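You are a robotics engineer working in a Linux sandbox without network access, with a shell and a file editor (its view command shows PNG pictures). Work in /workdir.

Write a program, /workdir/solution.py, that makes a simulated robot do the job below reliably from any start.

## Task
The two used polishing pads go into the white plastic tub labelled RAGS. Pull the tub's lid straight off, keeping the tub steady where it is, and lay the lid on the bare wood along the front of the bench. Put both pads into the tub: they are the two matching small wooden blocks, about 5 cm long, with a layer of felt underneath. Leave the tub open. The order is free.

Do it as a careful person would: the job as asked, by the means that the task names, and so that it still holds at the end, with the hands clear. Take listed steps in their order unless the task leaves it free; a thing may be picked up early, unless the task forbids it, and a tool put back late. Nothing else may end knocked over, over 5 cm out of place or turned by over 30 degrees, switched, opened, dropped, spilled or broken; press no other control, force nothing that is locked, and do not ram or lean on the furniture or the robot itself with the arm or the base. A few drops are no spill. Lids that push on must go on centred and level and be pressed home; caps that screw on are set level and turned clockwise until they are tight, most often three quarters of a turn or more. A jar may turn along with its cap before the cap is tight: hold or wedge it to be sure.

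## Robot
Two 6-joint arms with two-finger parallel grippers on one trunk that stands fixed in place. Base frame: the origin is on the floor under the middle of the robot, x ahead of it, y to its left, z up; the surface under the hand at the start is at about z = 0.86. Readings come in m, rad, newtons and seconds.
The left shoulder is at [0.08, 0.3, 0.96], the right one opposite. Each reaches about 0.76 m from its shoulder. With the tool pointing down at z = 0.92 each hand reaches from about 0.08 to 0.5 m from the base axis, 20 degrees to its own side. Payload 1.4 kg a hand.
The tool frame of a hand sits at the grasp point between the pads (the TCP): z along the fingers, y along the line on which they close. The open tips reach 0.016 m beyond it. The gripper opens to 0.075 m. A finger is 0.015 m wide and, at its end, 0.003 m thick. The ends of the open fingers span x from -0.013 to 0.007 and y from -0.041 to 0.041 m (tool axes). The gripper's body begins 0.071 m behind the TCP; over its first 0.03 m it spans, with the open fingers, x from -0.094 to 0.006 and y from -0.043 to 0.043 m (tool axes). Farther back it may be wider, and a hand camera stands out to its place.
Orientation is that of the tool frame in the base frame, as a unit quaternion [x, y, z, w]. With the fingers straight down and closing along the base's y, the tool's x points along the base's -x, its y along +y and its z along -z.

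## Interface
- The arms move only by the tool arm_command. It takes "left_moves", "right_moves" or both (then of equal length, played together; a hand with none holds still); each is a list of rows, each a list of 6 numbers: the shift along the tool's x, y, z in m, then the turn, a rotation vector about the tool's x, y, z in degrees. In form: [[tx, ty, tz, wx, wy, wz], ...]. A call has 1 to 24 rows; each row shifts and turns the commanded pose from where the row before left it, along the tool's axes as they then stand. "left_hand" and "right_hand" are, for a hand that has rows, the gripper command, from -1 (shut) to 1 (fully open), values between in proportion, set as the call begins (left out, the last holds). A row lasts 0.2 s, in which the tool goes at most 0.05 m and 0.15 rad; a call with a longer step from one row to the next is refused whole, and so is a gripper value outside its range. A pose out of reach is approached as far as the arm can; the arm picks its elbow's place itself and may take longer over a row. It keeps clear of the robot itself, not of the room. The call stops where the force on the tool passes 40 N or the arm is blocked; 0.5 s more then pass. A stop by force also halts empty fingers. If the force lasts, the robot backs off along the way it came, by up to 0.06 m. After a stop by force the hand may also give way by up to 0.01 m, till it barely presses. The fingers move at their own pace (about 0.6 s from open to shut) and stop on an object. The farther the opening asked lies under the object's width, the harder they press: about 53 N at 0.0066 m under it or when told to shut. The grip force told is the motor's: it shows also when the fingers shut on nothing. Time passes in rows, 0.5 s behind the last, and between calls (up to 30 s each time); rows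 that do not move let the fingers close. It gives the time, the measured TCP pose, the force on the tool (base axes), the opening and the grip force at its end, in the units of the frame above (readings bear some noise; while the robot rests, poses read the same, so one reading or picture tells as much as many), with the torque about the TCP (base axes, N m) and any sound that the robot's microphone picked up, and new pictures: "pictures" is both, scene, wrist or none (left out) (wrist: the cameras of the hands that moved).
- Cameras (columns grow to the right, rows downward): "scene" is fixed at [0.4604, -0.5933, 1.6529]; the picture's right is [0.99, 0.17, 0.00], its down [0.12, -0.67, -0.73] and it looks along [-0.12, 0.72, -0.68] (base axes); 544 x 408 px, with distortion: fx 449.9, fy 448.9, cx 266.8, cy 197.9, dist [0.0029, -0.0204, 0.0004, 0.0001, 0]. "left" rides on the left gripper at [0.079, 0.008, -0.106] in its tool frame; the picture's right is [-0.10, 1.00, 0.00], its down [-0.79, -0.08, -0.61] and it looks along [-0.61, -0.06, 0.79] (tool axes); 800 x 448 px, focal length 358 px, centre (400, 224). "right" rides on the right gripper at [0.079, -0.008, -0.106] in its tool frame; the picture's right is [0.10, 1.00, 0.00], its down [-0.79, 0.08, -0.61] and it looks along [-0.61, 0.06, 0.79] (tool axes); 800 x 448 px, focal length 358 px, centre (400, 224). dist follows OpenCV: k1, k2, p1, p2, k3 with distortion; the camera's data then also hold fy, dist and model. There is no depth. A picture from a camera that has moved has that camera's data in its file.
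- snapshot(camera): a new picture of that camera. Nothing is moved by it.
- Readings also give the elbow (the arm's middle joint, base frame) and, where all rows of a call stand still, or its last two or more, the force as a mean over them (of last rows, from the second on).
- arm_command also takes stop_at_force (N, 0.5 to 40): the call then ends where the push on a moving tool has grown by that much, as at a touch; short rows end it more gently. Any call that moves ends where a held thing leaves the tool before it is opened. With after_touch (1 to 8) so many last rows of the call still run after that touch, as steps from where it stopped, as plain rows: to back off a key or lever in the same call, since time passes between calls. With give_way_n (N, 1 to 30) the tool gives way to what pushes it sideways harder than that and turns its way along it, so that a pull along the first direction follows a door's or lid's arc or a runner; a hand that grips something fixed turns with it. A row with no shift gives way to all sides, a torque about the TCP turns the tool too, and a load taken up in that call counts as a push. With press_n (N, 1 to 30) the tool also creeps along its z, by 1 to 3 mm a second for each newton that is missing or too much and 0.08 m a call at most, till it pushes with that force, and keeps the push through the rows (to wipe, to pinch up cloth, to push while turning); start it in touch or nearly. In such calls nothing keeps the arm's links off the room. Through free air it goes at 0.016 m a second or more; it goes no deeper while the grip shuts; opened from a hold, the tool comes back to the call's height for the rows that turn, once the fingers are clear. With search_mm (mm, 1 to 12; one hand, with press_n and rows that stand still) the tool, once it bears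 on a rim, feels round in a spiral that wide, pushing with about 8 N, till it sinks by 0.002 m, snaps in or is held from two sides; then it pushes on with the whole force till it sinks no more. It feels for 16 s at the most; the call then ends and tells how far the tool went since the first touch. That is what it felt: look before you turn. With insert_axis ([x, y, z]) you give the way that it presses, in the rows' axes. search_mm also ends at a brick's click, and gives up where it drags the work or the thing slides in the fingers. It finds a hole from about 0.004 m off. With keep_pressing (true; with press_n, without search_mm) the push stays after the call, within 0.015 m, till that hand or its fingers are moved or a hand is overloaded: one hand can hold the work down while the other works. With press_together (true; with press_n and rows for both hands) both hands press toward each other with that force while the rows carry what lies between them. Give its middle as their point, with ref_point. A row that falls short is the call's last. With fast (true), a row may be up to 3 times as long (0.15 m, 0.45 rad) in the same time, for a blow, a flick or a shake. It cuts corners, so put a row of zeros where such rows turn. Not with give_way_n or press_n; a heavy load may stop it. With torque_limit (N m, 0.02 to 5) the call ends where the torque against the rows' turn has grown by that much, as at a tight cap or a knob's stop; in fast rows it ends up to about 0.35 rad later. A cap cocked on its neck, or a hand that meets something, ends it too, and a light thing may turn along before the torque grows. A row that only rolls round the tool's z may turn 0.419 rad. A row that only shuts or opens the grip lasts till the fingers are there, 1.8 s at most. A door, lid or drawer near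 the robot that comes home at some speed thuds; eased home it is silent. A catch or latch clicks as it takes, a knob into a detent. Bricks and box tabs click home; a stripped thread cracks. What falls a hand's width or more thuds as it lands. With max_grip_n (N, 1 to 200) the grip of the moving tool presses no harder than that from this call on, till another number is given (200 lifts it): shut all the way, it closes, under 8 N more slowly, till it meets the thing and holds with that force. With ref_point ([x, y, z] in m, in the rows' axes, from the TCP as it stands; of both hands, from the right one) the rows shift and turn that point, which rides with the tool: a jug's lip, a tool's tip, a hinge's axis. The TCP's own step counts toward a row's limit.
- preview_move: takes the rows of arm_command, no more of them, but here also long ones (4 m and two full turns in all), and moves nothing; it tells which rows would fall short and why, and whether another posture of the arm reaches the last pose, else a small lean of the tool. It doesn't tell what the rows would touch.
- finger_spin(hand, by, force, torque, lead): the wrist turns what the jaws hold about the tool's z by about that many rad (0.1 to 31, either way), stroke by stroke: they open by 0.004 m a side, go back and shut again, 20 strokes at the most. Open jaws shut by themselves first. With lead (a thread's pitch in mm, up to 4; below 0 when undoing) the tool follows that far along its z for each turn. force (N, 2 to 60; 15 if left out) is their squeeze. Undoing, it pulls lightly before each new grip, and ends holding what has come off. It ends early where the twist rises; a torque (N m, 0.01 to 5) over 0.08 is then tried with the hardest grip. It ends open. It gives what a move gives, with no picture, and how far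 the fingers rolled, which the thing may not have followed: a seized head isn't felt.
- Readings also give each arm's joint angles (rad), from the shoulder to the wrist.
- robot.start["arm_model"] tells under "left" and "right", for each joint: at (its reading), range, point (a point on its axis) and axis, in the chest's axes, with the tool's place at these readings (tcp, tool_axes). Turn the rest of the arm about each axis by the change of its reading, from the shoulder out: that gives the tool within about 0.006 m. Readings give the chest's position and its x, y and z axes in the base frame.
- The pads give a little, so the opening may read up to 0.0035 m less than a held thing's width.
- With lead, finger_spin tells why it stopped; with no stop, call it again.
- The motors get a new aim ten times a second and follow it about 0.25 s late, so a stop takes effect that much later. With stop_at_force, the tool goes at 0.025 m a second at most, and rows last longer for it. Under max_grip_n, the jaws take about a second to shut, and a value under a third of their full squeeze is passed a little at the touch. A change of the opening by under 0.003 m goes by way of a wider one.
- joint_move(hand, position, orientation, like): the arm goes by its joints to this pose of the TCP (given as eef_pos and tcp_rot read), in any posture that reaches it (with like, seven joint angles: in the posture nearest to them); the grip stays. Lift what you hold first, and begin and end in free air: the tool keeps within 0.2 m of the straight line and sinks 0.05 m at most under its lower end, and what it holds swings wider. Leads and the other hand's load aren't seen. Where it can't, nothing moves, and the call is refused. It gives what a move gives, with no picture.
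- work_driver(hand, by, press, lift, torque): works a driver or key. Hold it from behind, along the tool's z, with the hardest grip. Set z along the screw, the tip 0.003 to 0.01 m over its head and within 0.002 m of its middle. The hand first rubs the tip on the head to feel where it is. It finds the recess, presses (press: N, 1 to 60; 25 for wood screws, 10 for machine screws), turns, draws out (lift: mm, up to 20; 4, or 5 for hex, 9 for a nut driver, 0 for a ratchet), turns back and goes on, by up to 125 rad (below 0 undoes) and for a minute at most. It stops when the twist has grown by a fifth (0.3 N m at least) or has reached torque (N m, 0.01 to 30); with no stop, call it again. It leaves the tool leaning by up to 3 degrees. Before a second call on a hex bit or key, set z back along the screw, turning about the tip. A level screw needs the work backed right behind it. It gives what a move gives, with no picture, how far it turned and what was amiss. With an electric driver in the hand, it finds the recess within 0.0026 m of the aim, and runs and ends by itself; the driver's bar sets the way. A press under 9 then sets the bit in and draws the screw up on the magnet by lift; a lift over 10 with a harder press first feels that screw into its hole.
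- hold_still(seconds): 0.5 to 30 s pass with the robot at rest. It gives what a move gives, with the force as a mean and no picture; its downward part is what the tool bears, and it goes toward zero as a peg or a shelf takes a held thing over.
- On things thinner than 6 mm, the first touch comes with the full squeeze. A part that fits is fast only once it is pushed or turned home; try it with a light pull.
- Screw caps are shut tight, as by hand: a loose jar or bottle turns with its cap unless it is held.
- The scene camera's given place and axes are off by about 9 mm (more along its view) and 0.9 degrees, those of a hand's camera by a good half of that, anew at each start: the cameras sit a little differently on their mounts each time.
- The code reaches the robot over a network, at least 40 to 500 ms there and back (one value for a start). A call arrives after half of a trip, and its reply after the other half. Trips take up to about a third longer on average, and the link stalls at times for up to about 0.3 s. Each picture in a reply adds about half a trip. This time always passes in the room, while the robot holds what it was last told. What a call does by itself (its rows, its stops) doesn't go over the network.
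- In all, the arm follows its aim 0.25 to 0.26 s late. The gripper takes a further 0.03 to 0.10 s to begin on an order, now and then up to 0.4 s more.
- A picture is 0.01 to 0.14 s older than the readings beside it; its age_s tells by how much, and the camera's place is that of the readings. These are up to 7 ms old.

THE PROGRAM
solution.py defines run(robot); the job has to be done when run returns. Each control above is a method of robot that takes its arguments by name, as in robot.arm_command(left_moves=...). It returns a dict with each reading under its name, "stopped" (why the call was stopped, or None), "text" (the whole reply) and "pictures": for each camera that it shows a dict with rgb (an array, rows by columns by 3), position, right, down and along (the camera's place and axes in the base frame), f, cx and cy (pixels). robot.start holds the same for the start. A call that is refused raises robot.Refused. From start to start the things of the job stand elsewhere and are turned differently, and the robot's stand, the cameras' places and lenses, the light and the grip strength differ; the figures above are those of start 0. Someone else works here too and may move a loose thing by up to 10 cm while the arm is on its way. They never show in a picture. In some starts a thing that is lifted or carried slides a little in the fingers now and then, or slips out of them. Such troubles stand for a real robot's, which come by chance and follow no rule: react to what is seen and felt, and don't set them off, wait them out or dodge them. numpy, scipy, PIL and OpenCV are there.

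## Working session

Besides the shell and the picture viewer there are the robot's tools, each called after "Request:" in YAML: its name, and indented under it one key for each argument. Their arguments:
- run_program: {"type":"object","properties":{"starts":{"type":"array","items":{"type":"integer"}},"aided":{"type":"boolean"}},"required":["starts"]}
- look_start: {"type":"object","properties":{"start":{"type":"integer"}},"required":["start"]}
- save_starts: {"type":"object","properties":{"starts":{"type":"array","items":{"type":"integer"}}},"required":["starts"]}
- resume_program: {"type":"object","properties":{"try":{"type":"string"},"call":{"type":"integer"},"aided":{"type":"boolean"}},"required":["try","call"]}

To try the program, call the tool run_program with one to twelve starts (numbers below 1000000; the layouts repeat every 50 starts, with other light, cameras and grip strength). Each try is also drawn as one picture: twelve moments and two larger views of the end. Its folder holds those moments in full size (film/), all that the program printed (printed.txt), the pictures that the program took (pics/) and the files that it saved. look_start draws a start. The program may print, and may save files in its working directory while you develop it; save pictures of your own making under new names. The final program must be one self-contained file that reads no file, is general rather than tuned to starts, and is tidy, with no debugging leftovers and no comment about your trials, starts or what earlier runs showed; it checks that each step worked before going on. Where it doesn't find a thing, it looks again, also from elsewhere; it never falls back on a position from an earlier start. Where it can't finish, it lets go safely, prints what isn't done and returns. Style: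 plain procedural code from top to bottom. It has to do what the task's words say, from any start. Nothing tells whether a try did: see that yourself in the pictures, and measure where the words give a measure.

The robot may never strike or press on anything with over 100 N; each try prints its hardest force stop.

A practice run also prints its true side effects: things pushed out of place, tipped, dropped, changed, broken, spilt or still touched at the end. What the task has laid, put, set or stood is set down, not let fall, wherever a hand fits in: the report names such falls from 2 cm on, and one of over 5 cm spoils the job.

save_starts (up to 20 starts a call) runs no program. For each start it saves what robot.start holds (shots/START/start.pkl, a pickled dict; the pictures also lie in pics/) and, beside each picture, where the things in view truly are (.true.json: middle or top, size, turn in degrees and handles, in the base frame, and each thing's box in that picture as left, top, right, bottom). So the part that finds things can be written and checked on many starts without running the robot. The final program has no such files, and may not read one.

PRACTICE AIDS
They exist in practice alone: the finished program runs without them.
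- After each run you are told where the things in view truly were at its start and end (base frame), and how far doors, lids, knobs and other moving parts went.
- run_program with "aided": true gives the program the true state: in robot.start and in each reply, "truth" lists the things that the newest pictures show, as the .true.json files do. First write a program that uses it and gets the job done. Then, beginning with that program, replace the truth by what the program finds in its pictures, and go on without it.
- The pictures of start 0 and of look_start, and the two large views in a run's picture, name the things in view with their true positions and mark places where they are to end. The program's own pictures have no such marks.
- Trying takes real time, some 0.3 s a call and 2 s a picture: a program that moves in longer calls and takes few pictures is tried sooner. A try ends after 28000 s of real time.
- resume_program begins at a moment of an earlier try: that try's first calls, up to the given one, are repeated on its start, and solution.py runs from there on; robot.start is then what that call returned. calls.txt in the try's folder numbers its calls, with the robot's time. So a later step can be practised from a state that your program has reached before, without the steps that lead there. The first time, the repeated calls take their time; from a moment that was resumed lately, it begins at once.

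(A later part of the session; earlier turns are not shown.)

View /workdir/dev/end136_0.png

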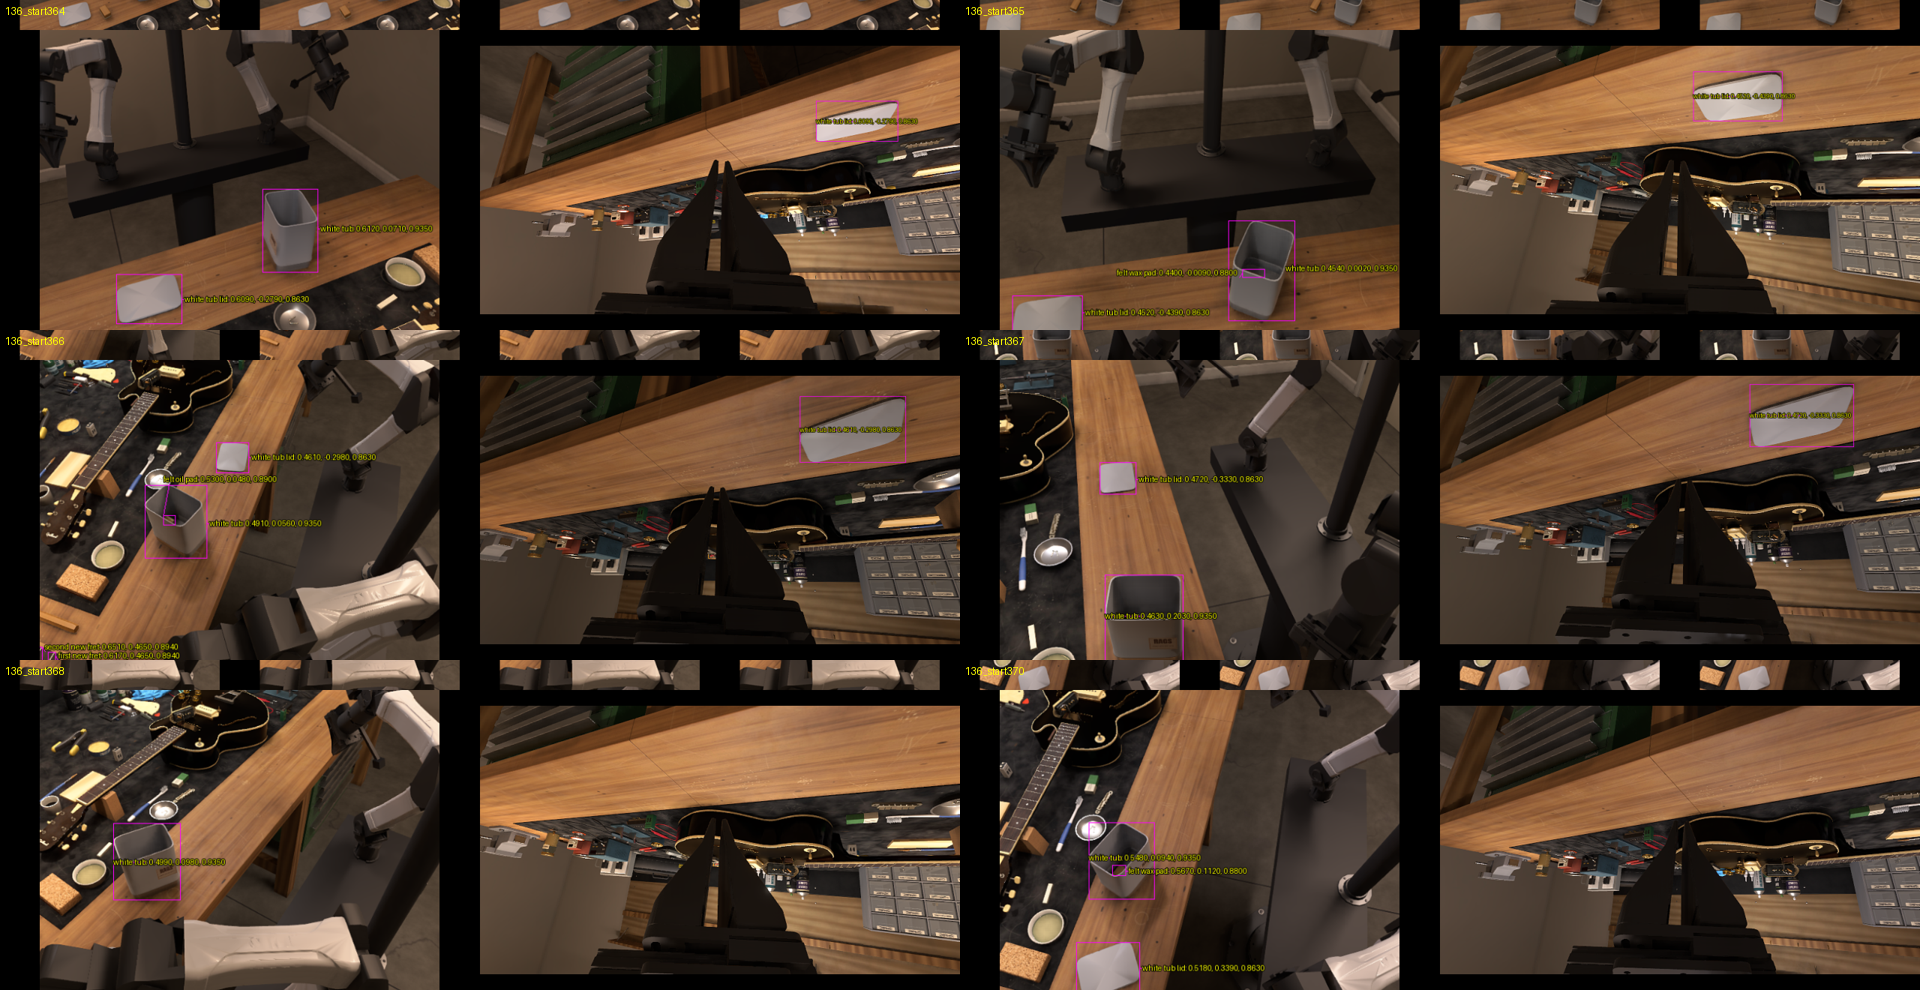

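View /workdir/dev/end136_1.png

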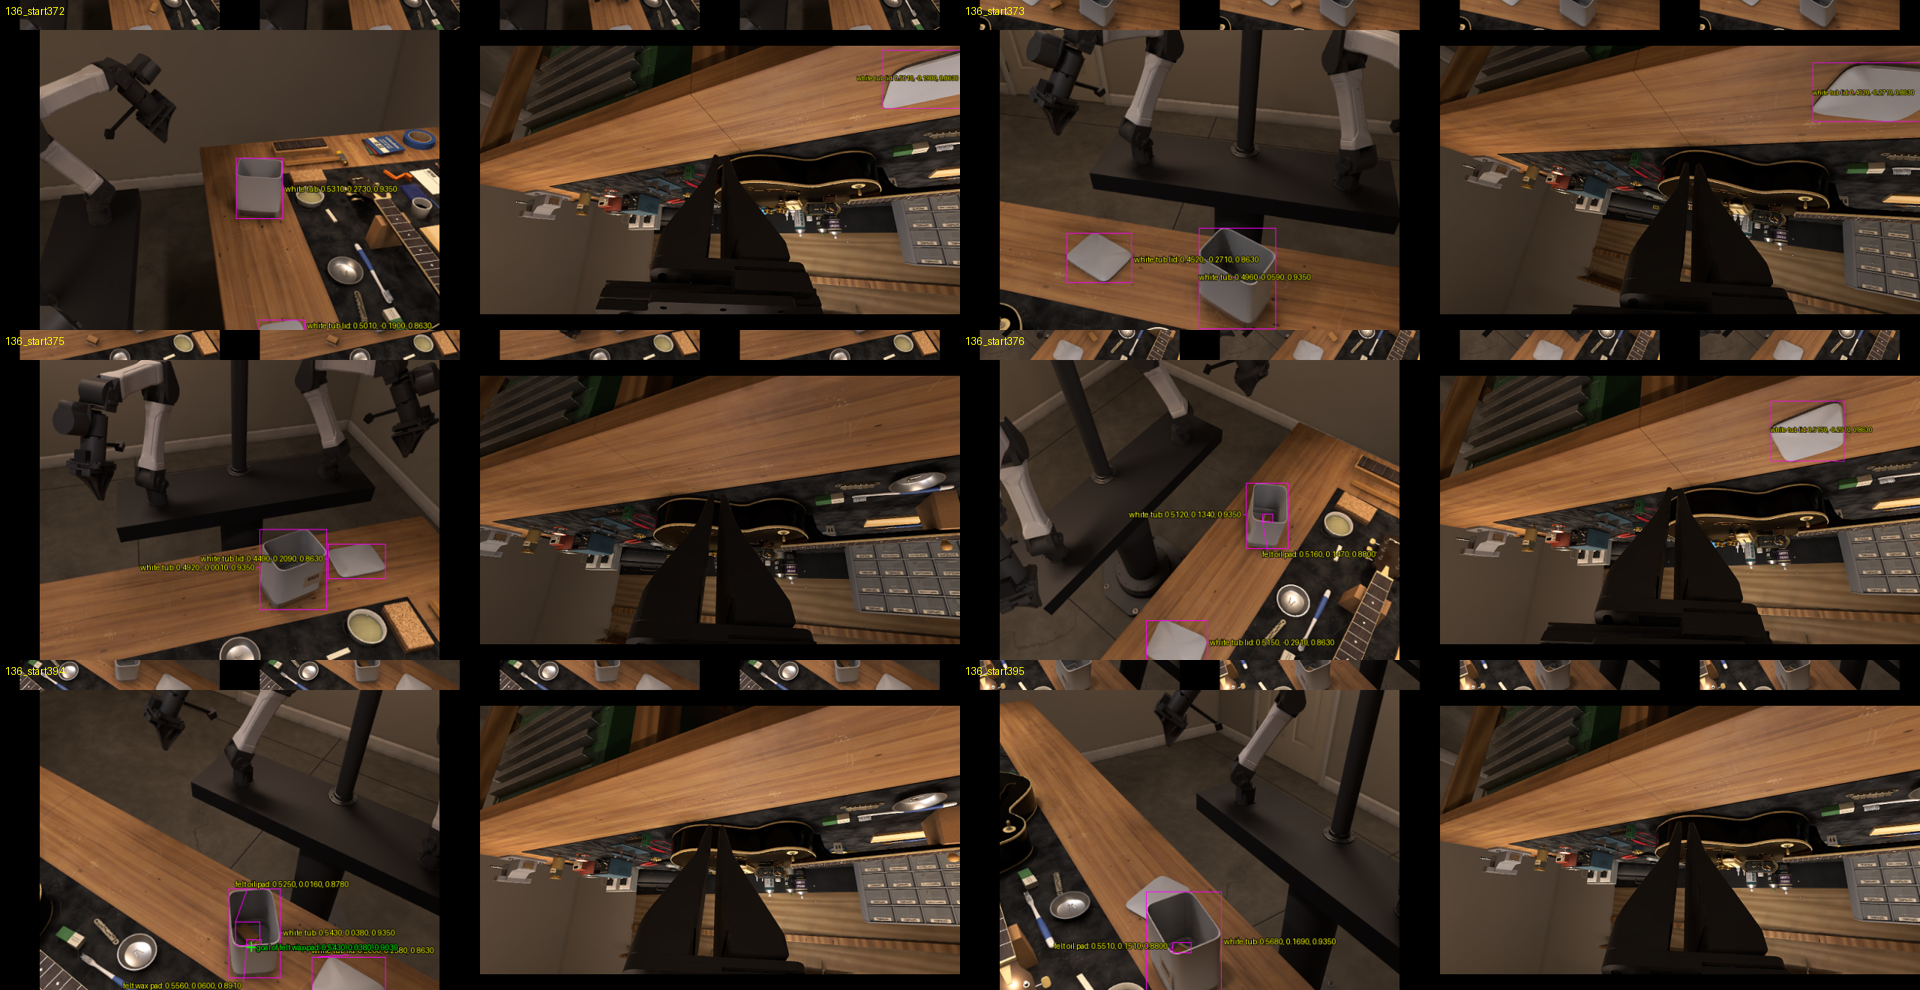

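View /workdir/dev/lidmeasure.png

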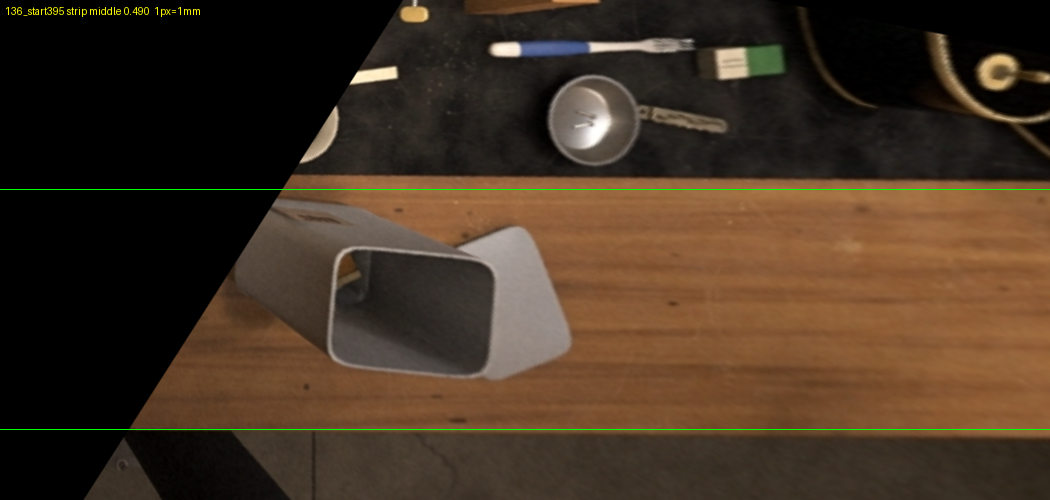

